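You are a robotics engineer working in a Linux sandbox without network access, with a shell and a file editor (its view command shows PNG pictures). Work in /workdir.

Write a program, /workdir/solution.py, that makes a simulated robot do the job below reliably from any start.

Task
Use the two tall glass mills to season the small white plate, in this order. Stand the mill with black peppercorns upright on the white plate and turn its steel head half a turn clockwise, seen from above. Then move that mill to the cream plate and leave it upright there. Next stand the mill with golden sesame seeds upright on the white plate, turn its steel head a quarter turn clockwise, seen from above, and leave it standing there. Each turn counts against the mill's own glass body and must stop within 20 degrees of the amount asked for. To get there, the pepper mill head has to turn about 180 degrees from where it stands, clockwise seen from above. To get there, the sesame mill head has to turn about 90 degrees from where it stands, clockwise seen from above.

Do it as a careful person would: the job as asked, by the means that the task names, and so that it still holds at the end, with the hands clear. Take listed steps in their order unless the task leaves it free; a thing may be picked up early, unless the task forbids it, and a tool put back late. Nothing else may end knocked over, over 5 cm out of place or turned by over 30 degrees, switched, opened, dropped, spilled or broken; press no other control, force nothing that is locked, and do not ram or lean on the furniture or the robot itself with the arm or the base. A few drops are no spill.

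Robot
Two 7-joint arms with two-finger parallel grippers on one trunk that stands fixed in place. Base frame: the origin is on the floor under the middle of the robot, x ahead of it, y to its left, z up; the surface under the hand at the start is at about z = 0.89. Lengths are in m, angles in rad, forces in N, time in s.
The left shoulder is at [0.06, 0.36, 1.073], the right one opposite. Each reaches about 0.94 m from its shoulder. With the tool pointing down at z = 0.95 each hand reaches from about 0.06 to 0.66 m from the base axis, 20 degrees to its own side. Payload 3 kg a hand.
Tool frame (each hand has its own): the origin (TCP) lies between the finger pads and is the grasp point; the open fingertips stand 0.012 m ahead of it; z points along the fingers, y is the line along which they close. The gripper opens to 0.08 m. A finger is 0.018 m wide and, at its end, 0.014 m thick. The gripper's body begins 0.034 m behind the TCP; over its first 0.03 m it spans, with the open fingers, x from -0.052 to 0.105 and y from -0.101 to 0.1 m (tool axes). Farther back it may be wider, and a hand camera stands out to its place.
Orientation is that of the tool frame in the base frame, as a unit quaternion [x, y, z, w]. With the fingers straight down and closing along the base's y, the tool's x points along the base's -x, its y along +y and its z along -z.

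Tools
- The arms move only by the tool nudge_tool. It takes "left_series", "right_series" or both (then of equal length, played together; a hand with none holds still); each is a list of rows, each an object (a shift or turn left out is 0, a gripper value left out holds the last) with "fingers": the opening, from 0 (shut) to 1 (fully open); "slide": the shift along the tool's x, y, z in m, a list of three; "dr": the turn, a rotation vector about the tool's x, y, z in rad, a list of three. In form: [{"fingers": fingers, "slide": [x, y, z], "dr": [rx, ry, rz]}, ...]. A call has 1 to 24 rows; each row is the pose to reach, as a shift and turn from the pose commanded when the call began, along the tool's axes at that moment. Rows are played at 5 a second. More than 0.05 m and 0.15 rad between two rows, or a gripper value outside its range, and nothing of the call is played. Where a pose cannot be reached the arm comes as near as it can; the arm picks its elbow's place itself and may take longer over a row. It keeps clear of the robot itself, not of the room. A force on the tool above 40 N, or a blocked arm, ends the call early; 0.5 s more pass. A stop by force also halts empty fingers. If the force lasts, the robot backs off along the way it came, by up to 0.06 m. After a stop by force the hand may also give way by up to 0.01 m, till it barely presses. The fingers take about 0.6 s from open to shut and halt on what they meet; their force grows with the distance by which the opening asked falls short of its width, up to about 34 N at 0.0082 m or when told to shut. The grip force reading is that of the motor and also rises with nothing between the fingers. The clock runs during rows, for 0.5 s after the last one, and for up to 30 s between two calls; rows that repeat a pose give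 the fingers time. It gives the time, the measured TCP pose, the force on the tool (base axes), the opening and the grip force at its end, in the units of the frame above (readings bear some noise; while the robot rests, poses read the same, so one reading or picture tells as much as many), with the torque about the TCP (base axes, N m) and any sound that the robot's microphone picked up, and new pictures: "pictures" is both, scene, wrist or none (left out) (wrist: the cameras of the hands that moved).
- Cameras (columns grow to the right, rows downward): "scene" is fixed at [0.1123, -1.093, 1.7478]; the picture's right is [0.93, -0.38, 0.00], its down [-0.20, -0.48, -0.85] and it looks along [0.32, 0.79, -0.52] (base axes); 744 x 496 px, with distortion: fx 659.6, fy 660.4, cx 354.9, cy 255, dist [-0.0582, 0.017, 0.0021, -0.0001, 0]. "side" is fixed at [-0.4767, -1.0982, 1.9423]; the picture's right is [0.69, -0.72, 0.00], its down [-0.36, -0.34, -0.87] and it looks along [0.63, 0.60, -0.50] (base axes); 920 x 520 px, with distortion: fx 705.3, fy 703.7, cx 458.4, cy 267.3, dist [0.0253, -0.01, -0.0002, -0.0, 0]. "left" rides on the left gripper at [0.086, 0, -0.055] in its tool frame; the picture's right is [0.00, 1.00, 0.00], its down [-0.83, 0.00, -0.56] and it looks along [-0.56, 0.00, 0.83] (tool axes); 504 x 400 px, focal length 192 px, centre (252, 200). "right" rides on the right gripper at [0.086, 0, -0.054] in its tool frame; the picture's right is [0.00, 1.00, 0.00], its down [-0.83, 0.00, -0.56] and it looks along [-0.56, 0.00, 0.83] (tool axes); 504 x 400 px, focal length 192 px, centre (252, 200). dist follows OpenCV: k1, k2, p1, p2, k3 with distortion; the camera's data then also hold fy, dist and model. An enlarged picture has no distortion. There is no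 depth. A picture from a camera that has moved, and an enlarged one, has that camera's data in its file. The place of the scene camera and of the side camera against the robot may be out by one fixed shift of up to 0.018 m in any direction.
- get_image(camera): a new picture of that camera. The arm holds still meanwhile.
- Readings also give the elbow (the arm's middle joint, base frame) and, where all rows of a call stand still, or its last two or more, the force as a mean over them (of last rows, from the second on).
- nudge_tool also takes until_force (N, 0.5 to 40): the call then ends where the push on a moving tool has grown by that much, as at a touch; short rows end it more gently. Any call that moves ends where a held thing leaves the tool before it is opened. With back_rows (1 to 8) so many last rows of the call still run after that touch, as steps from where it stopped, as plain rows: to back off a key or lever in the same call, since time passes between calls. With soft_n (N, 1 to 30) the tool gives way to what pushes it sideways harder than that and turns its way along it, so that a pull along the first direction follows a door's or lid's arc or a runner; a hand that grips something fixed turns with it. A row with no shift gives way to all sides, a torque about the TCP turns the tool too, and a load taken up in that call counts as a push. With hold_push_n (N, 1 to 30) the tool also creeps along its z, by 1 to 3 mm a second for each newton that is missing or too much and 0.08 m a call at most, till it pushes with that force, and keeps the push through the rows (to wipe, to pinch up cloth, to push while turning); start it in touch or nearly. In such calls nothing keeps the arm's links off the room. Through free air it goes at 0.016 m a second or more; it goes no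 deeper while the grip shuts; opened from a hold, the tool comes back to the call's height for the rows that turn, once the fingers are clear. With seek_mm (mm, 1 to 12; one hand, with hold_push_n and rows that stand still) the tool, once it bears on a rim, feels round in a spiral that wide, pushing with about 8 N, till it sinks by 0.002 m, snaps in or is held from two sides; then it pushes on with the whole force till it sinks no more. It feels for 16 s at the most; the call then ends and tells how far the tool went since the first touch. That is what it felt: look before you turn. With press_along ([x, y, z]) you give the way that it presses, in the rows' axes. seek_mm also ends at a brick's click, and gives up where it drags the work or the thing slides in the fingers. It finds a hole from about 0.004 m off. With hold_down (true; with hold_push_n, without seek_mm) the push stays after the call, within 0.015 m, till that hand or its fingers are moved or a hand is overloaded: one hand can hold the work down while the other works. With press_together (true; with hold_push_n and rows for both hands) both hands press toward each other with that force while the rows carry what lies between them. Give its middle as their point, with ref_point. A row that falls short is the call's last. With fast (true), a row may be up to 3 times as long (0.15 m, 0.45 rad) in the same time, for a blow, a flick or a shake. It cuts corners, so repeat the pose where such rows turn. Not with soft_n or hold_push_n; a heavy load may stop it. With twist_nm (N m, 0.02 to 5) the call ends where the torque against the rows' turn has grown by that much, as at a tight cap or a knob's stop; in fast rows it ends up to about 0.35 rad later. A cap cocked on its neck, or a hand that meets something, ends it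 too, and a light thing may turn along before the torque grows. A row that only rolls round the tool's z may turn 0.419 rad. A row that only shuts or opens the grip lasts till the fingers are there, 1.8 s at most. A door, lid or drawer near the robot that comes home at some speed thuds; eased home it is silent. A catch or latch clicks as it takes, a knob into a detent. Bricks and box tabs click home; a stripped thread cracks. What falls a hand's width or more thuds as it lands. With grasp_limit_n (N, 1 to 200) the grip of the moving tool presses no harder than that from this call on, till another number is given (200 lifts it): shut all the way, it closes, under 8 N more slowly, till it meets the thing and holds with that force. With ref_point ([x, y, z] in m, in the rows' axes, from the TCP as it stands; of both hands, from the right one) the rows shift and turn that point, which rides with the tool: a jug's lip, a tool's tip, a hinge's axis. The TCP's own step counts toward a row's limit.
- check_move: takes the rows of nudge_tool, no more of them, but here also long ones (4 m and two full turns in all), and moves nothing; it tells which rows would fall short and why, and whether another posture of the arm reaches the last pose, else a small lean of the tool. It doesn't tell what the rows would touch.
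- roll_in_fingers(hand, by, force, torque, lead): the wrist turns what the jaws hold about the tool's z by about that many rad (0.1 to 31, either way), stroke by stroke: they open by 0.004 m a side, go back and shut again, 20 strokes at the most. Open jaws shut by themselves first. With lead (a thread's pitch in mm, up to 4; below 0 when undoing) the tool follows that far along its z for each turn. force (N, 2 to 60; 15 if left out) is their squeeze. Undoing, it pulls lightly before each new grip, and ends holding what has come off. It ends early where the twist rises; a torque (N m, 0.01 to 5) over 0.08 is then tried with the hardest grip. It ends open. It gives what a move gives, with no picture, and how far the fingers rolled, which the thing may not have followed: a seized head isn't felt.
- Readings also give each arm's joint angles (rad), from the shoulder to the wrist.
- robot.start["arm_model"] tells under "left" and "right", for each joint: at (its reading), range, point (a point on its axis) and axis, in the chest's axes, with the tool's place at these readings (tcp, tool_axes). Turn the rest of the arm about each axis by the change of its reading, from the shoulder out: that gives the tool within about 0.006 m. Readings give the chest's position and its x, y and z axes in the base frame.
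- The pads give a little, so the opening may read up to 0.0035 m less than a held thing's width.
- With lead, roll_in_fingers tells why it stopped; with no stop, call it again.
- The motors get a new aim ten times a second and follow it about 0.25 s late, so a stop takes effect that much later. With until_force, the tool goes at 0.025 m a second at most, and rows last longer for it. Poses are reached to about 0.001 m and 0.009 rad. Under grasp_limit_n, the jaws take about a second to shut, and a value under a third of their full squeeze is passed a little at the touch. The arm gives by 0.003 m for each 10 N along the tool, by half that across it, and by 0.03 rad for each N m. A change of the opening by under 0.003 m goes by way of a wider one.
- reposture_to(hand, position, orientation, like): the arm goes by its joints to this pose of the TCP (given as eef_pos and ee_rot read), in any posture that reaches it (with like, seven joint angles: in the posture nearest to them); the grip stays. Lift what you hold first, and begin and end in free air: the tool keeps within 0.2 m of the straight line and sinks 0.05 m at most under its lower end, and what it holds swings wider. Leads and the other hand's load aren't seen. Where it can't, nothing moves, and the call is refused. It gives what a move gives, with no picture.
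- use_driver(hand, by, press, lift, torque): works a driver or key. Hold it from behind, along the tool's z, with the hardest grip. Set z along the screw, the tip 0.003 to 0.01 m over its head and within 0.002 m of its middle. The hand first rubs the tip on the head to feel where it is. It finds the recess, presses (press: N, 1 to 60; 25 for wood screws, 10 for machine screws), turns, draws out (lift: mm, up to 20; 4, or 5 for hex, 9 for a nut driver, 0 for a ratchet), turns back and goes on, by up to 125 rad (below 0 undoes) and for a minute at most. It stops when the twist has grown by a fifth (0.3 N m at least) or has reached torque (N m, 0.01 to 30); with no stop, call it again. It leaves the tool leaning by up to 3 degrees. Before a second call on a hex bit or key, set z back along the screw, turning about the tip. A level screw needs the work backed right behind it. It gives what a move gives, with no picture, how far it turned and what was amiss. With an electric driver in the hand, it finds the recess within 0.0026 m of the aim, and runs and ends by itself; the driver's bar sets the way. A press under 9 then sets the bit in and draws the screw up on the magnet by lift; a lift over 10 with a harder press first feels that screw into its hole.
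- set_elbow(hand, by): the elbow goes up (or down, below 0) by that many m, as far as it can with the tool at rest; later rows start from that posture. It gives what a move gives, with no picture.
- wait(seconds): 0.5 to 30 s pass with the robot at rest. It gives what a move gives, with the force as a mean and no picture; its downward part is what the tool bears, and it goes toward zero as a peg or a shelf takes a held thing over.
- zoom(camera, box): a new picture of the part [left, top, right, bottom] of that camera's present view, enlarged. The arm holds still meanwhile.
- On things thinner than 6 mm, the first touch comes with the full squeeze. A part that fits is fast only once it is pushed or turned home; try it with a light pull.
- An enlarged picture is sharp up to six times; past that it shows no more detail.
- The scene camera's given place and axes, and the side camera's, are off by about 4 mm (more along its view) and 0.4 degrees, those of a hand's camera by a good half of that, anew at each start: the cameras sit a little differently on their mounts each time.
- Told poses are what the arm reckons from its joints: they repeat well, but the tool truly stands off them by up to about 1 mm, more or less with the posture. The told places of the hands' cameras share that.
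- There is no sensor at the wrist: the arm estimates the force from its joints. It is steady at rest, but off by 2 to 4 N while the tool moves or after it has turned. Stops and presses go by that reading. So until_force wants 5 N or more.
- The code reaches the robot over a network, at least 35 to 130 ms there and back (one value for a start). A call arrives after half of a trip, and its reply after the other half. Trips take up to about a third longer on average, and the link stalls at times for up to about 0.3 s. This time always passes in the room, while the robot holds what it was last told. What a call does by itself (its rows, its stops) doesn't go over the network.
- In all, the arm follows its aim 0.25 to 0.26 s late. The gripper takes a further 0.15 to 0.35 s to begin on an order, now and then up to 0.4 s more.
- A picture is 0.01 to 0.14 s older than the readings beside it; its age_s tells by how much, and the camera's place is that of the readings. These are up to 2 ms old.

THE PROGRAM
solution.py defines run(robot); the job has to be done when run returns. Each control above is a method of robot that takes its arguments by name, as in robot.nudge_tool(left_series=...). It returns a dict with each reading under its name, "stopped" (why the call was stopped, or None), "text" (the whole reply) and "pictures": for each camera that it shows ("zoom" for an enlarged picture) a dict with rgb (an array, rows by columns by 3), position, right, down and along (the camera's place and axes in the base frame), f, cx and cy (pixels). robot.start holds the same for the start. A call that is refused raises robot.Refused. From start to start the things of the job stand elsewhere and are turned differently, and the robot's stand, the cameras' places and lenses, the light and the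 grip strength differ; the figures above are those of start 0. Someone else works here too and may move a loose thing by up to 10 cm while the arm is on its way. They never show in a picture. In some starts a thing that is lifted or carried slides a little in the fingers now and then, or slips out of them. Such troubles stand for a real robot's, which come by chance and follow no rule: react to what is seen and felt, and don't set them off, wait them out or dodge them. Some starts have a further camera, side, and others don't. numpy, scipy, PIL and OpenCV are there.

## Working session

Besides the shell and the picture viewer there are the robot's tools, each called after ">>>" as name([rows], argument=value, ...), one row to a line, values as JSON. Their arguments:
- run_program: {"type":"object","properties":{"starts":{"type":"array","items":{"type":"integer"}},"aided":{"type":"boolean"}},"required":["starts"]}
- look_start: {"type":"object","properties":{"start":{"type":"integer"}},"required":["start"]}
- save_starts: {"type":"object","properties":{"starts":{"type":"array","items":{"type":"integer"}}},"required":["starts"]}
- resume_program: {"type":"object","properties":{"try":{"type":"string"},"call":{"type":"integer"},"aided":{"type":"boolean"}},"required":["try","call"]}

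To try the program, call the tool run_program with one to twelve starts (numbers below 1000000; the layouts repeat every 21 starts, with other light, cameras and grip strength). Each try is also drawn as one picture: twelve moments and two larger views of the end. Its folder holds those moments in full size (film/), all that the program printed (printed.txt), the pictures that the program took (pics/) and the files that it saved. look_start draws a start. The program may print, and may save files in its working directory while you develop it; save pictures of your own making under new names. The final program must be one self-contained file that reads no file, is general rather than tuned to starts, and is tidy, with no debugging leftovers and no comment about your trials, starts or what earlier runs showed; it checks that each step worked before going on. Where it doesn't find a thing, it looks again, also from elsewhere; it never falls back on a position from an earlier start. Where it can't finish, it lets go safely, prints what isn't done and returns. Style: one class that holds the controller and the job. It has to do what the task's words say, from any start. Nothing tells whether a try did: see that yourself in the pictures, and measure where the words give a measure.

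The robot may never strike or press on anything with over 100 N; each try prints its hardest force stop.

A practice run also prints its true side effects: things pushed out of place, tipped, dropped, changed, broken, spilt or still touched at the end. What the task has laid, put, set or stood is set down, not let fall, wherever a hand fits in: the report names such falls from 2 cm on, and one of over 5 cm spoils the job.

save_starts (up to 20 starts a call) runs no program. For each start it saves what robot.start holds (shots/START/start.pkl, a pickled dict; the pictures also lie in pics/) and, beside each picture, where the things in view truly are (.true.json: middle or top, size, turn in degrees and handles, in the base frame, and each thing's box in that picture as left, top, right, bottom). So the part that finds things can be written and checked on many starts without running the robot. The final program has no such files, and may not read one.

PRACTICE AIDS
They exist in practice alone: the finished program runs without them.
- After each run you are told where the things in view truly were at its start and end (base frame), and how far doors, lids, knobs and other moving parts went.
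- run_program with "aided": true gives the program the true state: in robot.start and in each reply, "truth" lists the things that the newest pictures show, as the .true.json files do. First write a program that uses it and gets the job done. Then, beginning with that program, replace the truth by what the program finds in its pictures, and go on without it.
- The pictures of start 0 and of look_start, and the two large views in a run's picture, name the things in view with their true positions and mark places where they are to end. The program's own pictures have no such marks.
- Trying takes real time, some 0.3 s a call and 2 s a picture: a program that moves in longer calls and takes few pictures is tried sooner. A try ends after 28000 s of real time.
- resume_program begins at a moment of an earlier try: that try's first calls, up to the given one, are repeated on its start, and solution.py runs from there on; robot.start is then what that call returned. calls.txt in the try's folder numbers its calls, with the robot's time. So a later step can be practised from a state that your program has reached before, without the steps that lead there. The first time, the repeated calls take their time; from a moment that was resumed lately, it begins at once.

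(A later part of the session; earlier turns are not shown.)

```bash
cd /workdir; cat > tools.py <<'E'
import pickle, json, glob, os, numpy as np
def load(s): return pickle.load(open(f'/workdir/shots/{s}/start.pkl','rb'))
def truth(s):
    out=[]
    for f in sorted(glob.glob(f'/workdir/shots/{s}/pics/*.true.json')):
        for t in json.load(open(f))['things']:
            if not any(o['name']==t['name'] and o['centre']==t['centre'] for o in out): out.append(t)
    return out
E
python3 -c "
from tools import *
for s in range(40):
    T=truth(s); st=load(s)
    print(s, list(st['pictures']), st['left_eef_pos'], st['right_eef_pos'], st['chest position'])
    for t in T:
        if t['name'] in('pepper mill','sesame mill','side plate','wooden spatula','ladle'): print('   ',t['name'],t['centre'],t['size'],t['yaw'],t['foot_top_z'])
    print('   ',sorted(set(t['name'] for t in T)-{'pepper mill','sesame mill','side plate','wooden spatula','ladle','cotton glove','cotton glove loop','narrow turner','palm scrubber','wide turner','serving spoon'}), [ (t['now'],t['shut_open']) for t in T if 'head' in t['name']])
"
```

```text
0 ['scene', 'right', 'left', 'side'] [0.3942, 0.1178, 1.4126] [0.3807, -0.1538, 1.4169] [0.0, -0.0001, 1.0729]
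    pepper mill [0.782, 0.095, 0.959] [0.061, 0.061, 0.139] 119.0 [0.89, 1.029]
    side plate [0.551, 0.03, 0.9] [0.18, 0.177, 0.02] 126.0 [0.89, 0.91]
    side plate [0.373, -0.305, 0.9] [0.2, 0.197, 0.02] 174.0 [0.89, 0.91]
    sesame mill [0.762, -0.084, 0.959] [0.061, 0.061, 0.139] 65.0 [0.89, 1.029]
    ladle [0.743, 0.136, 1.326] [0.076, 0.034, 0.255] -38.0 [1.199, 1.454]
    wooden spatula [0.745, -0.045, 1.285] [0.055, 0.007, 0.335] -38.0 [1.117, 1.452]
    ['pepper mill head', 'sesame mill head'] [(0.0, [0.0, 360.0]), (0.0, [0.0, 360.0])]
1 ['scene', 'right', 'left', 'side'] [0.4741, 0.2422, 1.3241] [0.4355, -0.2144, 1.3571] [0.0001, -0.0001, 1.0729]
    pepper mill [0.793, 0.069, 0.959] [0.061, 0.061, 0.139] 42.0 [0.89, 1.029]
    side plate [0.38, 0.16, 0.9] [0.18, 0.177, 0.02] 110.0 [0.89, 0.91]
    side plate [0.611, -0.284, 0.9] [0.2, 0.197, 0.02] -22.0 [0.89, 0.91]
    sesame mill [0.917, 0.009, 0.959] [0.061, 0.061, 0.139] 152.0 [0.89, 1.029]
    ladle [0.743, 0.186, 1.326] [0.076, 0.034, 0.255] -38.0 [1.199, 1.454]
    ['pepper mill head', 'rubber glove', 'rubber glove loop', 'sesame mill head'] [(0.0, [0.0, 360.0]), (0.0, [0.0, 360.0])]
2 ['scene', 'right', 'left', 'side'] [0.5234, 0.1767, 1.3162] [0.4826, -0.2451, 1.3655] [-0.0, 0.0001, 1.073]
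    pepper mill [0.827, 0.035, 0.959] [0.061, 0.061, 0.139] -160.0 [0.89, 1.029]
    side plate [0.47, 0.125, 0.9] [0.18, 0.177, 0.02] -80.0 [0.89, 0.91]
    side plate [0.664, -0.185, 0.9] [0.2, 0.197, 0.02] 46.0 [0.89, 0.91]
    sesame mill [0.865, -0.087, 0.959] [0.061, 0.061, 0.139] 92.0 [0.89, 1.029]
    ladle [0.843, 0.136, 1.326] [0.076, 0.034, 0.255] -38.0 [1.199, 1.454]
    wooden spatula [0.845, -0.045, 1.285] [0.055, 0.007, 0.335] -38.0 [1.117, 1.452]
    ['pepper mill head', 'rubber glove', 'sesame mill head'] [(0.0, [0.0, 360.0]), (0.0, [0.0, 360.0])]
3 ['scene', 'right', 'left', 'side'] [0.4543, 0.1703, 1.4016] [0.4478, -0.1867, 1.4172] [-0.0002, -0.0, 1.0729]
    pepper mill [0.704, 0.121, 0.959] [0.061, 0.061, 0.139] 156.0 [0.89, 1.029]
    side plate [0.526, 0.02, 0.9] [0.18, 0.177, 0.02] -75.0 [0.89, 0.91]
    side plate [0.601, -0.253, 0.9] [0.2, 0.197, 0.02] 180.0 [0.89, 0.91]
    sesame mill [0.782, -0.042, 0.959] [0.061, 0.061, 0.139] -167.0 [0.89, 1.029]
    ladle [0.743, 0.136, 1.326] [0.076, 0.034, 0.255] -38.0 [1.199, 1.454]
    ['pepper mill head', 'rubber glove', 'sesame mill head'] [(0.0, [0.0, 360.0]), (0.0, [0.0, 360.0])]
4 ['scene', 'right', 'left', 'side'] [0.4457, 0.1921, 1.393] [0.5346, -0.1396, 1.3192] [0.0, -0.0, 1.0729]
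    pepper mill [0.784, 0.108, 0.959] [0.061, 0.061, 0.139] -154.0 [0.89, 1.029]
    side plate [0.528, 0.078, 0.9] [0.18, 0.177, 0.02] -69.0 [0.89, 0.91]
    side plate [0.627, -0.229, 0.9] [0.2, 0.197, 0.02] 145.0 [0.89, 0.91]
    sesame mill [0.89, 0.044, 0.959] [0.061, 0.061, 0.139] -90.0 [0.89, 1.029]
    wooden spatula [0.745, 0.055, 1.285] [0.055, 0.007, 0.335] -38.0 [1.117, 1.452]
    ['pepper mill head', 'rubber glove', 'rubber glove loop', 'sesame mill head'] [(0.0, [0.0, 360.0]), (-0.0, [0.0, 360.0])]
5 ['scene', 'right', 'left', 'side'] [0.4466, 0.1899, 1.3922] [0.4977, -0.2873, 1.329] [-0.0001, 0.0001, 1.0729]
    pepper mill [0.756, -0.021, 0.959] [0.061, 0.061, 0.139] 74.0 [0.89, 1.029]
    side plate [0.531, 0.125, 0.9] [0.18, 0.177, 0.02] -169.0 [0.89, 0.91]
    side plate [0.615, -0.206, 0.9] [0.2, 0.197, 0.02] -13.0 [0.89, 0.91]
    sesame mill [0.89, -0.056, 0.959] [0.061, 0.061, 0.139] -90.0 [0.89, 1.029]
    ladle [0.743, 0.136, 1.326] [0.076, 0.034, 0.255] -38.0 [1.199, 1.454]
    ['pepper mill head', 'rubber glove', 'rubber glove loop', 'sesame mill head'] [(0.0, [0.0, 360.0]), (-0.0, [0.0, 360.0])]
6 ['scene', 'right', 'left', 'side'] [0.4719, 0.1134, 1.3388] [0.5302, -0.2823, 1.3167] [0.0, -0.0, 1.0731]
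    pepper mill [0.789, 0.043, 0.959] [0.061, 0.061, 0.139] 83.0 [0.89, 1.029]
    side plate [0.475, 0.099, 0.9] [0.18, 0.177, 0.02] 161.0 [0.89, 0.91]
    side plate [0.516, -0.356, 0.9] [0.2, 0.197, 0.02] -152.0 [0.89, 0.91]
    sesame mill [0.751, -0.082, 0.959] [0.061, 0.061, 0.139] -142.0 [0.89, 1.029]
    ladle [0.743, 0.136, 1.326] [0.076, 0.034, 0.255] -38.0 [1.199, 1.454]
    ['pepper mill head', 'rubber glove', 'rubber glove loop', 'sesame mill head'] [(0.0, [0.0, 360.0]), (0.0, [0.0, 360.0])]
7 ['scene', 'right', 'left', 'side'] [0.4516, 0.1769, 1.3694] [0.4553, -0.2483, 1.3532] [0.0001, 0.0001, 1.0729]
    pepper mill [0.705, -0.038, 0.959] [0.061, 0.061, 0.139] 26.0 [0.89, 1.029]
    side plate [0.468, -0.128, 0.9] [0.18, 0.177, 0.02] -132.0 [0.89, 0.91]
    side plate [0.748, -0.265, 0.9] [0.2, 0.197, 0.02] 85.0 [0.89, 0.91]
    sesame mill [0.831, -0.059, 0.959] [0.061, 0.061, 0.139] -12.0 [0.89, 1.029]
    ladle [0.793, 0.136, 1.326] [0.076, 0.034, 0.255] -38.0 [1.199, 1.454]
    ['pepper mill head', 'rubber glove', 'rubber glove loop', 'sesame mill head'] [(0.0, [0.0, 360.0]), (0.0, [0.0, 360.0])]
8 ['scene', 'right', 'left', 'side'] [0.3993, 0.0953, 1.384] [0.5357, -0.2483, 1.3431] [0.0001, -0.0001, 1.0731]
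    pepper mill [0.843, -0.048, 0.959] [0.061, 0.061, 0.139] -177.0 [0.89, 1.029]
    side plate [0.424, 0.088, 0.9] [0.18, 0.177, 0.02] -30.0 [0.89, 0.91]
    side plate [0.384, -0.176, 0.9] [0.2, 0.197, 0.02] 178.0 [0.89, 0.91]
    sesame mill [0.744, -0.084, 0.959] [0.061, 0.061, 0.139] 7.0 [0.89, 1.029]
    wooden spatula [0.745, -0.045, 1.285] [0.055, 0.007, 0.335] -38.0 [1.117, 1.452]
    ladle [0.743, 0.136, 1.326] [0.076, 0.034, 0.255] -38.0 [1.199, 1.454]
    ['pepper mill head', 'rubber glove', 'sesame mill head'] [(0.0, [0.0, 360.0]), (0.0, [0.0, 360.0])]
9 ['scene', 'right', 'left', 'side'] [0.4019, 0.0837, 1.3772] [0.4038, -0.269, 1.4042] [0.0, -0.0001, 1.0731]
    pepper mill [0.727, -0.056, 0.959] [0.061, 0.061, 0.139] -93.0 [0.89, 1.029]
    side plate [0.443, 0.015, 0.9] [0.18, 0.177, 0.02] -145.0 [0.89, 0.91]
    side plate [0.578, -0.263, 0.9] [0.2, 0.197, 0.02] -44.0 [0.89, 0.91]
    sesame mill [0.858, -0.105, 0.959] [0.061, 0.061, 0.139] -91.0 [0.89, 1.029]
    ladle [0.743, 0.086, 1.326] [0.076, 0.034, 0.255] -38.0 [1.199, 1.454]
    ['pepper mill head', 'rubber glove', 'sesame mill head'] [(0.0, [0.0, 360.0]), (0.0, [0.0, 360.0])]
10 ['scene', 'right', 'left', 'side'] [0.4407, 0.2016, 1.3253] [0.4226, -0.237, 1.3168] [0.0001, -0.0, 1.0731]
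    pepper mill [0.89, 0.012, 0.959] [0.061, 0.061, 0.139] -90.0 [0.89, 1.029]
    side plate [0.359, -0.046, 0.9] [0.18, 0.177, 0.02] -84.0 [0.89, 0.91]
    side plate [0.622, -0.19, 0.9] [0.2, 0.197, 0.02] 145.0 [0.89, 0.91]
    sesame mill [0.89, -0.056, 0.959] [0.061, 0.061, 0.139] -90.0 [0.89, 1.029]
    ladle [0.743, 0.136, 1.326] [0.076, 0.034, 0.255] -38.0 [1.199, 1.454]
    ['pepper mill head', 'rubber glove', 'sesame mill head'] [(0.0, [0.0, 360.0]), (-0.0, [0.0, 360.0])]
11 ['scene', 'right', 'left', 'side'] [0.3897, 0.1272, 1.4146] [0.509, -0.1941, 1.3687] [0.0001, 0.0002, 1.0731]
    pepper mill [0.792, 0.037, 0.959] [0.061, 0.061, 0.139] 149.0 [0.89, 1.029]
    side plate [0.342, 0.194, 0.9] [0.18, 0.177, 0.02] 147.0 [0.89, 0.91]
    side plate [0.638, -0.333, 0.9] [0.2, 0.197, 0.02] -31.0 [0.89, 0.91]
    sesame mill [0.799, -0.064, 0.959] [0.061, 0.061, 0.139] 19.0 [0.89, 1.029]
    wooden spatula [0.745, -0.095, 1.285] [0.055, 0.007, 0.335] -38.0 [1.117, 1.452]
    ['pepper mill head', 'rubber glove', 'sesame mill head'] [(0.0, [0.0, 360.0]), (0.0, [0.0, 360.0])]
12 ['scene', 'right', 'left', 'side'] [0.4768, 0.0915, 1.3168] [0.4903, -0.3259, 1.3177] [0.0001, -0.0001, 1.0731]
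    pepper mill [0.791, -0.061, 0.959] [0.061, 0.061, 0.139] 177.0 [0.89, 1.029]
    side plate [0.413, 0.085, 0.9] [0.18, 0.177, 0.02] -3.0 [0.89, 0.91]
    side plate [0.552, -0.378, 0.9] [0.2, 0.197, 0.02] -165.0 [0.89, 0.91]
    sesame mill [0.736, -0.162, 0.959] [0.061, 0.061, 0.139] -42.0 [0.89, 1.029]
    ladle [0.793, 0.086, 1.326] [0.076, 0.034, 0.255] -38.0 [1.199, 1.454]
    ['pepper mill head', 'rubber glove', 'sesame mill head'] [(0.0, [0.0, 360.0]), (0.0, [0.0, 360.0])]
13 ['scene', 'right', 'left', 'side'] [0.4356, 0.2134, 1.3907] [0.4402, -0.2026, 1.3233] [0.0, 0.0002, 1.0729]
    pepper mill [0.846, 0.103, 0.959] [0.061, 0.061, 0.139] -133.0 [0.89, 1.029]
    side plate [0.543, 0.19, 0.9] [0.18, 0.177, 0.02] -16.0 [0.89, 0.91]
    side plate [0.59, -0.215, 0.9] [0.2, 0.197, 0.02] -155.0 [0.89, 0.91]
    sesame mill [0.825, -0.013, 0.959] [0.061, 0.061, 0.139] 132.0 [0.89, 1.029]
    ladle [0.843, 0.236, 1.326] [0.076, 0.034, 0.255] -38.0 [1.199, 1.454]
    ['pepper mill head', 'rubber glove', 'sesame mill head'] [(0.0, [0.0, 360.0]), (0.0, [0.0, 360.0])]
14 ['scene', 'right', 'left', 'side'] [0.4562, 0.1643, 1.3847] [0.4519, -0.1771, 1.3892] [-0.0, -0.0001, 1.073]
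    pepper mill [0.737, 0.077, 0.959] [0.061, 0.061, 0.139] 14.0 [0.89, 1.029]
    side plate [0.423, 0.063, 0.9] [0.18, 0.177, 0.02] -113.0 [0.89, 0.91]
    side plate [0.468, -0.272, 0.9] [0.2, 0.197, 0.02] 37.0 [0.89, 0.91]
    sesame mill [0.793, -0.009, 0.959] [0.061, 0.061, 0.139] -99.0 [0.89, 1.029]
    ladle [0.793, 0.186, 1.326] [0.076, 0.034, 0.255] -38.0 [1.199, 1.454]
    ['pepper mill head', 'rubber glove', 'rubber glove loop', 'sesame mill head'] [(0.0, [0.0, 360.0]), (0.0, [0.0, 360.0])]
15 ['scene', 'right', 'left', 'side'] [0.4422, 0.1996, 1.3985] [0.4924, -0.2167, 1.3618] [-0.0002, -0.0001, 1.073]
    pepper mill [0.783, 0.104, 0.959] [0.061, 0.061, 0.139] -175.0 [0.89, 1.029]
    side plate [0.549, 0.127, 0.9] [0.18, 0.177, 0.02] -31.0 [0.89, 0.91]
    side plate [0.593, -0.234, 0.9] [0.2, 0.197, 0.02] 47.0 [0.89, 0.91]
    sesame mill [0.897, 0.063, 0.959] [0.061, 0.061, 0.139] 89.0 [0.89, 1.029]
    ladle [0.743, 0.236, 1.326] [0.076, 0.034, 0.255] -38.0 [1.199, 1.454]
    ['pepper mill head', 'rubber glove', 'sesame mill head'] [(0.0, [0.0, 360.0]), (0.0, [0.0, 360.0])]
16 ['scene', 'right', 'left', 'side'] [0.5586, 0.1347, 1.3121] [0.4306, -0.2239, 1.347] [0.0, -0.0001, 1.073]
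    pepper mill [0.782, -0.007, 0.959] [0.061, 0.061, 0.139] -156.0 [0.89, 1.029]
    side plate [0.56, 0.029, 0.9] [0.18, 0.177, 0.02] -12.0 [0.89, 0.91]
    side plate [0.395, -0.29, 0.9] [0.2, 0.197, 0.02] -42.0 [0.89, 0.91]
    sesame mill [0.769, -0.112, 0.959] [0.061, 0.061, 0.139] -42.0 [0.89, 1.029]
    ladle [0.743, 0.136, 1.326] [0.076, 0.034, 0.255] -38.0 [1.199, 1.454]
    wooden spatula [0.745, -0.045, 1.285] [0.055, 0.007, 0.335] -38.0 [1.117, 1.452]
    ['pepper mill head', 'rubber glove', 'sesame mill head'] [(0.0, [0.0, 360.0]), (0.0, [0.0, 360.0])]
17 ['scene', 'right', 'left', 'side'] [0.4648, 0.138, 1.3199] [0.4528, -0.1742, 1.3682] [0.0001, 0.0002, 1.073]
    pepper mill [0.75, 0.05, 0.959] [0.061, 0.061, 0.139] -31.0 [0.89, 1.029]
    side plate [0.522, 0.058, 0.9] [0.18, 0.177, 0.02] -98.0 [0.89, 0.91]
    side plate [0.362, -0.234, 0.9] [0.2, 0.197, 0.02] -128.0 [0.89, 0.91]
    sesame mill [0.79, -0.068, 0.959] [0.061, 0.061, 0.139] -161.0 [0.89, 1.029]
    ladle [0.743, 0.086, 1.326] [0.076, 0.034, 0.255] -38.0 [1.199, 1.454]
    wooden spatula [0.745, -0.095, 1.285] [0.055, 0.007, 0.335] -38.0 [1.117, 1.452]
    ['pepper mill head', 'rubber glove', 'sesame mill head'] [(0.0, [0.0, 360.0]), (0.0, [0.0, 360.0])]
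18 ['scene', 'right', 'left', 'side'] [0.4763, 0.1947, 1.3315] [0.5137, -0.3207, 1.3461] [0.0001, 0.0001, 1.073]
    pepper mill [0.89, 0.012, 0.959] [0.061, 0.061, 0.139] -90.0 [0.89, 1.029]
    side plate [0.707, 0.057, 0.9] [0.18, 0.177, 0.02] 91.0 [0.89, 0.91]
    side plate [0.436, -0.321, 0.9] [0.2, 0.197, 0.02] 90.0 [0.89, 0.91]
    sesame mill [0.89, -0.057, 0.959] [0.061, 0.061, 0.139] -90.0 [0.89, 1.029]
    ladle [0.743, 0.136, 1.326] [0.076, 0.034, 0.255] -38.0 [1.199, 1.454]
    ['pepper mill head', 'rubber glove', 'sesame mill head'] [(0.0, [0.0, 360.0]), (-0.0, [0.0, 360.0])]
19 ['scene', 'right', 'left', 'side'] [0.4531, 0.1731, 1.3564] [0.4471, -0.1886, 1.4135] [0.0, 0.0, 1.073]
    pepper mill [0.802, 0.034, 0.959] [0.061, 0.061, 0.139] -34.0 [0.89, 1.029]
    side plate [0.612, 0.06, 0.9] [0.18, 0.177, 0.02] -177.0 [0.89, 0.91]
    side plate [0.414, -0.194, 0.9] [0.2, 0.197, 0.02] 47.0 [0.89, 0.91]
    sesame mill [0.769, -0.124, 0.959] [0.061, 0.061, 0.139] 94.0 [0.89, 1.029]
    ladle [0.743, 0.136, 1.326] [0.076, 0.034, 0.255] -38.0 [1.199, 1.454]
    ['pepper mill head', 'rubber glove', 'sesame mill head'] [(0.0, [0.0, 360.0]), (0.0, [0.0, 360.0])]
20 ['scene', 'right', 'left', 'side'] [0.5181, 0.1701, 1.3384] [0.463, -0.2264, 1.3402] [-0.0001, 0.0, 1.073]
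    pepper mill [0.8, 0.11, 0.959] [0.061, 0.061, 0.139] -136.0 [0.89, 1.029]
    side plate [0.434, 0.108, 0.9] [0.18, 0.177, 0.02] 105.0 [0.89, 0.91]
    side plate [0.677, -0.261, 0.9] [0.2, 0.197, 0.02] 79.0 [0.89, 0.91]
    sesame mill [0.801, -0.028, 0.959] [0.061, 0.061, 0.139] -25.0 [0.89, 1.029]
    ladle [0.743, 0.136, 1.326] [0.076, 0.034, 0.255] -38.0 [1.199, 1.454]
    ['pepper mill head', 'rubber glove', 'sesame mill head'] [(0.0, [0.0, 360.0]), (0.0, [0.0, 360.0])]
21 ['scene', 'right', 'left', 'side'] [0.5203, 0.2429, 1.3553] [0.4546, -0.1702, 1.3143] [-0.0, -0.0, 1.073]
    pepper mill [0.782, 0.095, 0.959] [0.061, 0.061, 0.139] 119.0 [0.89, 1.029]
    side plate [0.551, 0.03, 0.9] [0.18, 0.177, 0.02] 126.0 [0.89, 0.91]
    side plate [0.373, -0.305, 0.9] [0.2, 0.197, 0.02] 174.0 [0.89, 0.91]
    sesame mill [0.762, -0.084, 0.959] [0.061, 0.061, 0.139] 66.0 [0.89, 1.029]
    ladle [0.743, 0.136, 1.326] [0.076, 0.034, 0.255] -38.0 [1.199, 1.454]
    wooden spatula [0.745, -0.045, 1.285] [0.055, 0.007, 0.335] -38.0 [1.117, 1.452]
    ['pepper mill head', 'rubber glove', 'sesame mill head'] [(0.0, [0.0, 360.0]), (0.0, [0.0, 360.0])]
22 ['scene', 'right', 'left', 'side'] [0.5073, 0.2497, 1.3611] [0.4527, -0.1745, 1.3714] [0.0, -0.0, 1.0729]
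    pepper mill [0.793, 0.069, 0.959] [0.061, 0.061, 0.139] 42.0 [0.89, 1.029]
    side plate [0.38, 0.16, 0.9] [0.18, 0.177, 0.02] 110.0 [0.89, 0.91]
    side plate [0.611, -0.284, 0.9] [0.2, 0.197, 0.02] -22.0 [0.89, 0.91]
    sesame mill [0.917, 0.009, 0.959] [0.061, 0.061, 0.139] 152.0 [0.89, 1.029]
    ladle [0.743, 0.186, 1.326] [0.076, 0.034, 0.255] -38.0 [1.199, 1.454]
    ['pepper mill head', 'rubber glove', 'sesame mill head'] [(0.0, [0.0, 360.0]), (0.0, [0.0, 360.0])]
23 ['scene', 'right', 'left', 'side'] [0.468, 0.1279, 1.3633] [0.4849, -0.2088, 1.3745] [0.0001, -0.0001, 1.073]
    pepper mill [0.827, 0.035, 0.959] [0.061, 0.061, 0.139] -160.0 [0.89, 1.029]
    side plate [0.47, 0.125, 0.9] [0.18, 0.177, 0.02] -80.0 [0.89, 0.91]
    side plate [0.664, -0.185, 0.9] [0.2, 0.197, 0.02] 46.0 [0.89, 0.91]
    sesame mill [0.865, -0.087, 0.959] [0.061, 0.061, 0.139] 92.0 [0.89, 1.029]
    ladle [0.843, 0.136, 1.326] [0.076, 0.034, 0.255] -38.0 [1.199, 1.454]
    ['pepper mill head', 'rubber glove', 'sesame mill head'] [(0.0, [0.0, 360.0]), (0.0, [0.0, 360.0])]
24 ['scene', 'right', 'left', 'side'] [0.4456, 0.1919, 1.3519] [0.4338, -0.2168, 1.3196] [-0.0, 0.0001, 1.073]
    pepper mill [0.704, 0.121, 0.959] [0.061, 0.061, 0.139] 156.0 [0.89, 1.029]
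    side plate [0.526, 0.02, 0.9] [0.18, 0.177, 0.02] -75.0 [0.89, 0.91]
    side plate [0.601, -0.253, 0.9] [0.2, 0.197, 0.02] 180.0 [0.89, 0.91]
    sesame mill [0.782, -0.042, 0.959] [0.061, 0.061, 0.139] -167.0 [0.89, 1.029]
    ladle [0.743, 0.136, 1.326] [0.076, 0.034, 0.255] -38.0 [1.199, 1.454]
    ['pepper mill head', 'rubber glove', 'sesame mill head'] [(0.0, [0.0, 360.0]), (0.0, [0.0, 360.0])]
25 ['scene', 'right', 'left', 'side'] [0.4287, 0.2279, 1.4037] [0.437, -0.21, 1.3874] [0.0001, 0.0001, 1.073]
    pepper mill [0.784, 0.108, 0.959] [0.061, 0.061, 0.139] -154.0 [0.89, 1.029]
    side plate [0.528, 0.078, 0.9] [0.18, 0.177, 0.02] -69.0 [0.89, 0.91]
    side plate [0.627, -0.229, 0.9] [0.2, 0.197, 0.02] 145.0 [0.89, 0.91]
    sesame mill [0.89, 0.044, 0.959] [0.061, 0.061, 0.139] -90.0 [0.89, 1.029]
    ladle [0.743, 0.236, 1.326] [0.076, 0.034, 0.255] -38.0 [1.199, 1.454]
    ['pepper mill head', 'rubber glove', 'rubber glove loop', 'sesame mill head'] [(0.0, [0.0, 360.0]), (-0.0, [0.0, 360.0])]
26 ['scene', 'right', 'left', 'side'] [0.4465, 0.1895, 1.3766] [0.4183, -0.2455, 1.4106] [-0.0, 0.0001, 1.0729]
    pepper mill [0.756, -0.021, 0.959] [0.061, 0.061, 0.139] 73.0 [0.89, 1.029]
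    side plate [0.531, 0.125, 0.9] [0.18, 0.177, 0.02] -169.0 [0.89, 0.91]
    side plate [0.615, -0.206, 0.9] [0.2, 0.197, 0.02] -13.0 [0.89, 0.91]
    sesame mill [0.89, -0.057, 0.959] [0.061, 0.061, 0.139] -90.0 [0.89, 1.029]
    ladle [0.743, 0.136, 1.326] [0.076, 0.034, 0.255] -38.0 [1.199, 1.454]
    ['pepper mill head', 'rubber glove', 'sesame mill head'] [(0.0, [0.0, 360.0]), (-0.0, [0.0, 360.0])]
27 ['scene', 'right', 'left', 'side'] [0.4614, 0.1506, 1.3989] [0.5634, -0.3578, 1.3507] [-0.0002, 0.0001, 1.073]
    pepper mill [0.789, 0.043, 0.959] [0.061, 0.061, 0.139] 83.0 [0.89, 1.029]
    side plate [0.475, 0.099, 0.9] [0.18, 0.177, 0.02] 161.0 [0.89, 0.91]
    side plate [0.516, -0.356, 0.9] [0.2, 0.197, 0.02] -152.0 [0.89, 0.91]
    sesame mill [0.751, -0.082, 0.959] [0.061, 0.061, 0.139] -142.0 [0.89, 1.029]
    ladle [0.743, 0.136, 1.326] [0.076, 0.034, 0.255] -38.0 [1.199, 1.454]
    ['pepper mill head', 'rubber glove', 'sesame mill head'] [(0.0, [0.0, 360.0]), (0.0, [0.0, 360.0])]
28 ['scene', 'right', 'left', 'side'] [0.4669, 0.1317, 1.3373] [0.4471, -0.3132, 1.3973] [-0.0002, -0.0, 1.0731]
    pepper mill [0.705, -0.038, 0.959] [0.061, 0.061, 0.139] 25.0 [0.89, 1.029]
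    side plate [0.468, -0.128, 0.9] [0.18, 0.177, 0.02] -132.0 [0.89, 0.91]
    side plate [0.748, -0.265, 0.9] [0.2, 0.197, 0.02] 85.0 [0.89, 0.91]
    sesame mill [0.831, -0.059, 0.959] [0.061, 0.061, 0.139] -12.0 [0.89, 1.029]
    ladle [0.793, 0.136, 1.326] [0.076, 0.034, 0.255] -38.0 [1.199, 1.454]
    wooden spatula [0.795, -0.045, 1.285] [0.055, 0.007, 0.335] -38.0 [1.117, 1.452]
    ['pepper mill head', 'rubber glove', 'sesame mill head'] [(0.0, [0.0, 360.0]), (0.0, [0.0, 360.0])]
29 ['scene', 'right', 'left', 'side'] [0.4002, 0.0909, 1.391] [0.4476, -0.2953, 1.3823] [-0.0, 0.0001, 1.073]
    pepper mill [0.843, -0.048, 0.959] [0.061, 0.061, 0.139] -177.0 [0.89, 1.029]
    side plate [0.424, 0.088, 0.9] [0.18, 0.177, 0.02] -30.0 [0.89, 0.91]
    side plate [0.384, -0.176, 0.9] [0.2, 0.197, 0.02] 178.0 [0.89, 0.91]
    sesame mill [0.744, -0.084, 0.959] [0.061, 0.061, 0.139] 7.0 [0.89, 1.029]
    ['pepper mill head', 'rubber glove', 'rubber glove loop', 'sesame mill head'] [(0.0, [0.0, 360.0]), (0.0, [0.0, 360.0])]
30 ['scene', 'right', 'left', 'side'] [0.4629, 0.1473, 1.3968] [0.4778, -0.2708, 1.3916] [-0.0001, -0.0001, 1.0729]
    pepper mill [0.727, -0.056, 0.959] [0.061, 0.061, 0.139] -93.0 [0.89, 1.029]
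    side plate [0.443, 0.015, 0.9] [0.18, 0.177, 0.02] -145.0 [0.89, 0.91]
    side plate [0.578, -0.263, 0.9] [0.2, 0.197, 0.02] -44.0 [0.89, 0.91]
    sesame mill [0.858, -0.105, 0.959] [0.061, 0.061, 0.139] -91.0 [0.89, 1.029]
    ladle [0.743, 0.086, 1.326] [0.076, 0.034, 0.255] -38.0 [1.199, 1.454]
    wooden spatula [0.745, -0.095, 1.285] [0.055, 0.007, 0.335] -38.0 [1.117, 1.452]
    ['pepper mill head', 'rubber glove', 'sesame mill head'] [(0.0, [0.0, 360.0]), (0.0, [0.0, 360.0])]
31 ['scene', 'right', 'left', 'side'] [0.457, 0.1641, 1.4018] [0.5021, -0.2884, 1.3187] [0.0001, 0.0, 1.0731]
    pepper mill [0.89, 0.012, 0.959] [0.061, 0.061, 0.139] -90.0 [0.89, 1.029]
    side plate [0.359, -0.046, 0.9] [0.18, 0.177, 0.02] -84.0 [0.89, 0.91]
    side plate [0.622, -0.19, 0.9] [0.2, 0.197, 0.02] 145.0 [0.89, 0.91]
    sesame mill [0.89, -0.057, 0.959] [0.061, 0.061, 0.139] -90.0 [0.89, 1.029]
    ladle [0.743, 0.136, 1.326] [0.076, 0.034, 0.255] -38.0 [1.199, 1.454]
    ['pepper mill head', 'rubber glove', 'rubber glove loop', 'sesame mill head'] [(0.0, [0.0, 360.0]), (-0.0, [0.0, 360.0])]
32 ['scene', 'right', 'left', 'side'] [0.5193, 0.1792, 1.3567] [0.5623, -0.3273, 1.3136] [-0.0001, -0.0001, 1.073]
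    pepper mill [0.792, 0.037, 0.959] [0.061, 0.061, 0.139] 149.0 [0.89, 1.029]
    side plate [0.342, 0.194, 0.9] [0.18, 0.177, 0.02] 147.0 [0.89, 0.91]
    side plate [0.638, -0.333, 0.9] [0.2, 0.197, 0.02] -31.0 [0.89, 0.91]
    sesame mill [0.799, -0.064, 0.959] [0.061, 0.061, 0.139] 19.0 [0.89, 1.029]
    ladle [0.743, 0.086, 1.326] [0.076, 0.034, 0.255] -38.0 [1.199, 1.454]
    wooden spatula [0.745, -0.095, 1.285] [0.055, 0.007, 0.335] -38.0 [1.117, 1.452]
    ['pepper mill head', 'rubber glove', 'sesame mill head'] [(0.0, [0.0, 360.0]), (0.0, [0.0, 360.0])]
33 ['scene', 'right', 'left', 'side'] [0.4036, 0.0753, 1.3703] [0.4665, -0.2448, 1.3519] [-0.0001, -0.0001, 1.0731]
    pepper mill [0.791, -0.061, 0.959] [0.061, 0.061, 0.139] 177.0 [0.89, 1.029]
    side plate [0.413, 0.085, 0.9] [0.18, 0.177, 0.02] -3.0 [0.89, 0.91]
    side plate [0.552, -0.378, 0.9] [0.2, 0.197, 0.02] -165.0 [0.89, 0.91]
    sesame mill [0.736, -0.162, 0.959] [0.061, 0.061, 0.139] -42.0 [0.89, 1.029]
    wooden spatula [0.795, -0.095, 1.285] [0.055, 0.007, 0.335] -38.0 [1.117, 1.452]
    ladle [0.793, 0.086, 1.326] [0.076, 0.034, 0.255] -38.0 [1.199, 1.454]
    ['pepper mill head', 'rubber glove', 'sesame mill head'] [(0.0, [0.0, 360.0]), (0.0, [0.0, 360.0])]
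34 ['scene', 'right', 'left', 'side'] [0.5728, 0.3081, 1.3428] [0.5686, -0.2261, 1.3182] [0.0001, -0.0, 1.073]
    pepper mill [0.846, 0.103, 0.959] [0.061, 0.061, 0.139] -133.0 [0.89, 1.029]
    side plate [0.543, 0.19, 0.9] [0.18, 0.177, 0.02] -16.0 [0.89, 0.91]
    side plate [0.59, -0.215, 0.9] [0.2, 0.197, 0.02] -155.0 [0.89, 0.91]
    sesame mill [0.825, -0.013, 0.959] [0.061, 0.061, 0.139] 132.0 [0.89, 1.029]
    ladle [0.843, 0.236, 1.326] [0.076, 0.034, 0.255] -38.0 [1.199, 1.454]
    ['pepper mill head', 'rubber glove', 'sesame mill head'] [(0.0, [0.0, 360.0]), (0.0, [0.0, 360.0])]
35 ['scene', 'right', 'left', 'side'] [0.4449, 0.1937, 1.3864] [0.4336, -0.2177, 1.4122] [0.0001, 0.0, 1.0731]
    pepper mill [0.737, 0.077, 0.959] [0.061, 0.061, 0.139] 14.0 [0.89, 1.029]
    side plate [0.423, 0.063, 0.9] [0.18, 0.177, 0.02] -113.0 [0.89, 0.91]
    side plate [0.468, -0.272, 0.9] [0.2, 0.197, 0.02] 37.0 [0.89, 0.91]
    sesame mill [0.793, -0.009, 0.959] [0.061, 0.061, 0.139] -99.0 [0.89, 1.029]
    ladle [0.793, 0.186, 1.326] [0.076, 0.034, 0.255] -38.0 [1.199, 1.454]
    ['pepper mill head', 'rubber glove', 'sesame mill head'] [(0.0, [0.0, 360.0]), (0.0, [0.0, 360.0])]
36 ['scene', 'right', 'left', 'side'] [0.4475, 0.1869, 1.3241] [0.3991, -0.0971, 1.4024] [-0.0, -0.0, 1.073]
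    pepper mill [0.783, 0.104, 0.959] [0.061, 0.061, 0.139] -175.0 [0.89, 1.029]
    side plate [0.549, 0.127, 0.9] [0.18, 0.177, 0.02] -31.0 [0.89, 0.91]
    side plate [0.593, -0.234, 0.9] [0.2, 0.197, 0.02] 47.0 [0.89, 0.91]
    sesame mill [0.897, 0.063, 0.959] [0.061, 0.061, 0.139] 89.0 [0.89, 1.029]
    ladle [0.743, 0.236, 1.326] [0.076, 0.034, 0.255] -38.0 [1.199, 1.454]
    wooden spatula [0.745, 0.055, 1.285] [0.055, 0.007, 0.335] -38.0 [1.117, 1.452]
    ['pepper mill head', 'rubber glove', 'sesame mill head'] [(0.0, [0.0, 360.0]), (0.0, [0.0, 360.0])]
37 ['scene', 'right', 'left', 'side'] [0.3959, 0.1076, 1.3939] [0.4153, -0.2508, 1.3747] [-0.0001, -0.0001, 1.073]
    pepper mill [0.782, -0.007, 0.959] [0.061, 0.061, 0.139] -156.0 [0.89, 1.029]
    side plate [0.56, 0.029, 0.9] [0.18, 0.177, 0.02] -12.0 [0.89, 0.91]
    side plate [0.395, -0.29, 0.9] [0.2, 0.197, 0.02] -42.0 [0.89, 0.91]
    sesame mill [0.769, -0.112, 0.959] [0.061, 0.061, 0.139] -42.0 [0.89, 1.029]
    ladle [0.743, 0.136, 1.326] [0.076, 0.034, 0.255] -38.0 [1.199, 1.454]
    ['pepper mill head', 'rubber glove', 'sesame mill head'] [(0.0, [0.0, 360.0]), (0.0, [0.0, 360.0])]
38 ['scene', 'right', 'left', 'side'] [0.4616, 0.1499, 1.3537] [0.5211, -0.26, 1.3152] [0.0001, 0.0002, 1.0728]
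    pepper mill [0.75, 0.05, 0.959] [0.061, 0.061, 0.139] -31.0 [0.89, 1.029]
    side plate [0.522, 0.058, 0.9] [0.18, 0.177, 0.02] -98.0 [0.89, 0.91]
    side plate [0.362, -0.234, 0.9] [0.2, 0.197, 0.02] -128.0 [0.89, 0.91]
    sesame mill [0.79, -0.068, 0.959] [0.061, 0.061, 0.139] -161.0 [0.89, 1.029]
    wooden spatula [0.745, -0.095, 1.285] [0.055, 0.007, 0.335] -38.0 [1.117, 1.452]
    ladle [0.743, 0.086, 1.326] [0.076, 0.034, 0.255] -38.0 [1.199, 1.454]
    ['pepper mill head', 'rubber glove', 'sesame mill head'] [(0.0, [0.0, 360.0]), (0.0, [0.0, 360.0])]
39 ['scene', 'right', 'left', 'side'] [0.4448, 0.1949, 1.4122] [0.4492, -0.1833, 1.3263] [0.0001, -0.0002, 1.073]
    pepper mill [0.89, 0.012, 0.959] [0.061, 0.061, 0.139] -90.0 [0.89, 1.029]
    side plate [0.707, 0.057, 0.9] [0.18, 0.177, 0.02] 91.0 [0.89, 0.91]
    side plate [0.436, -0.321, 0.9] [0.2, 0.197, 0.02] 90.0 [0.89, 0.91]
    sesame mill [0.89, -0.056, 0.959] [0.061, 0.061, 0.139] -90.0 [0.89, 1.029]
    ladle [0.743, 0.136, 1.326] [0.076, 0.034, 0.255] -38.0 [1.199, 1.454]
    wooden spatula [0.745, -0.045, 1.285] [0.055, 0.007, 0.335] -38.0 [1.117, 1.452]
    ['pepper mill head', 'rubber glove', 'sesame mill head'] [(0.0, [0.0, 360.0]), (-0.0, [0.0, 360.0])]
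```

```bash
cd /workdir; mkdir -p v; python3 -c "
from tools import *
from PIL import Image
import cv2
for g in range(3):
    ims=[]
    for s in range(g*7,g*7+7):
        im=load(s)['pictures']['scene']['rgb'].copy()
        cv2.putText(im,str(s),(10,30),0,1,(255,255,0),2)
        ims.append(im[:,120:])
        cv2.putText(ims[-1],str(s),(10,30),0,1,(255,255,0),2) if False else None
    ims+= [np.zeros_like(ims[0])]*2
    Image.fromarray(np.vstack([np.hstack(ims[i*3:i*3+3]) for i in range(3)])).save(f'v/m{g}.png')
"
```

```text
(no output)
```

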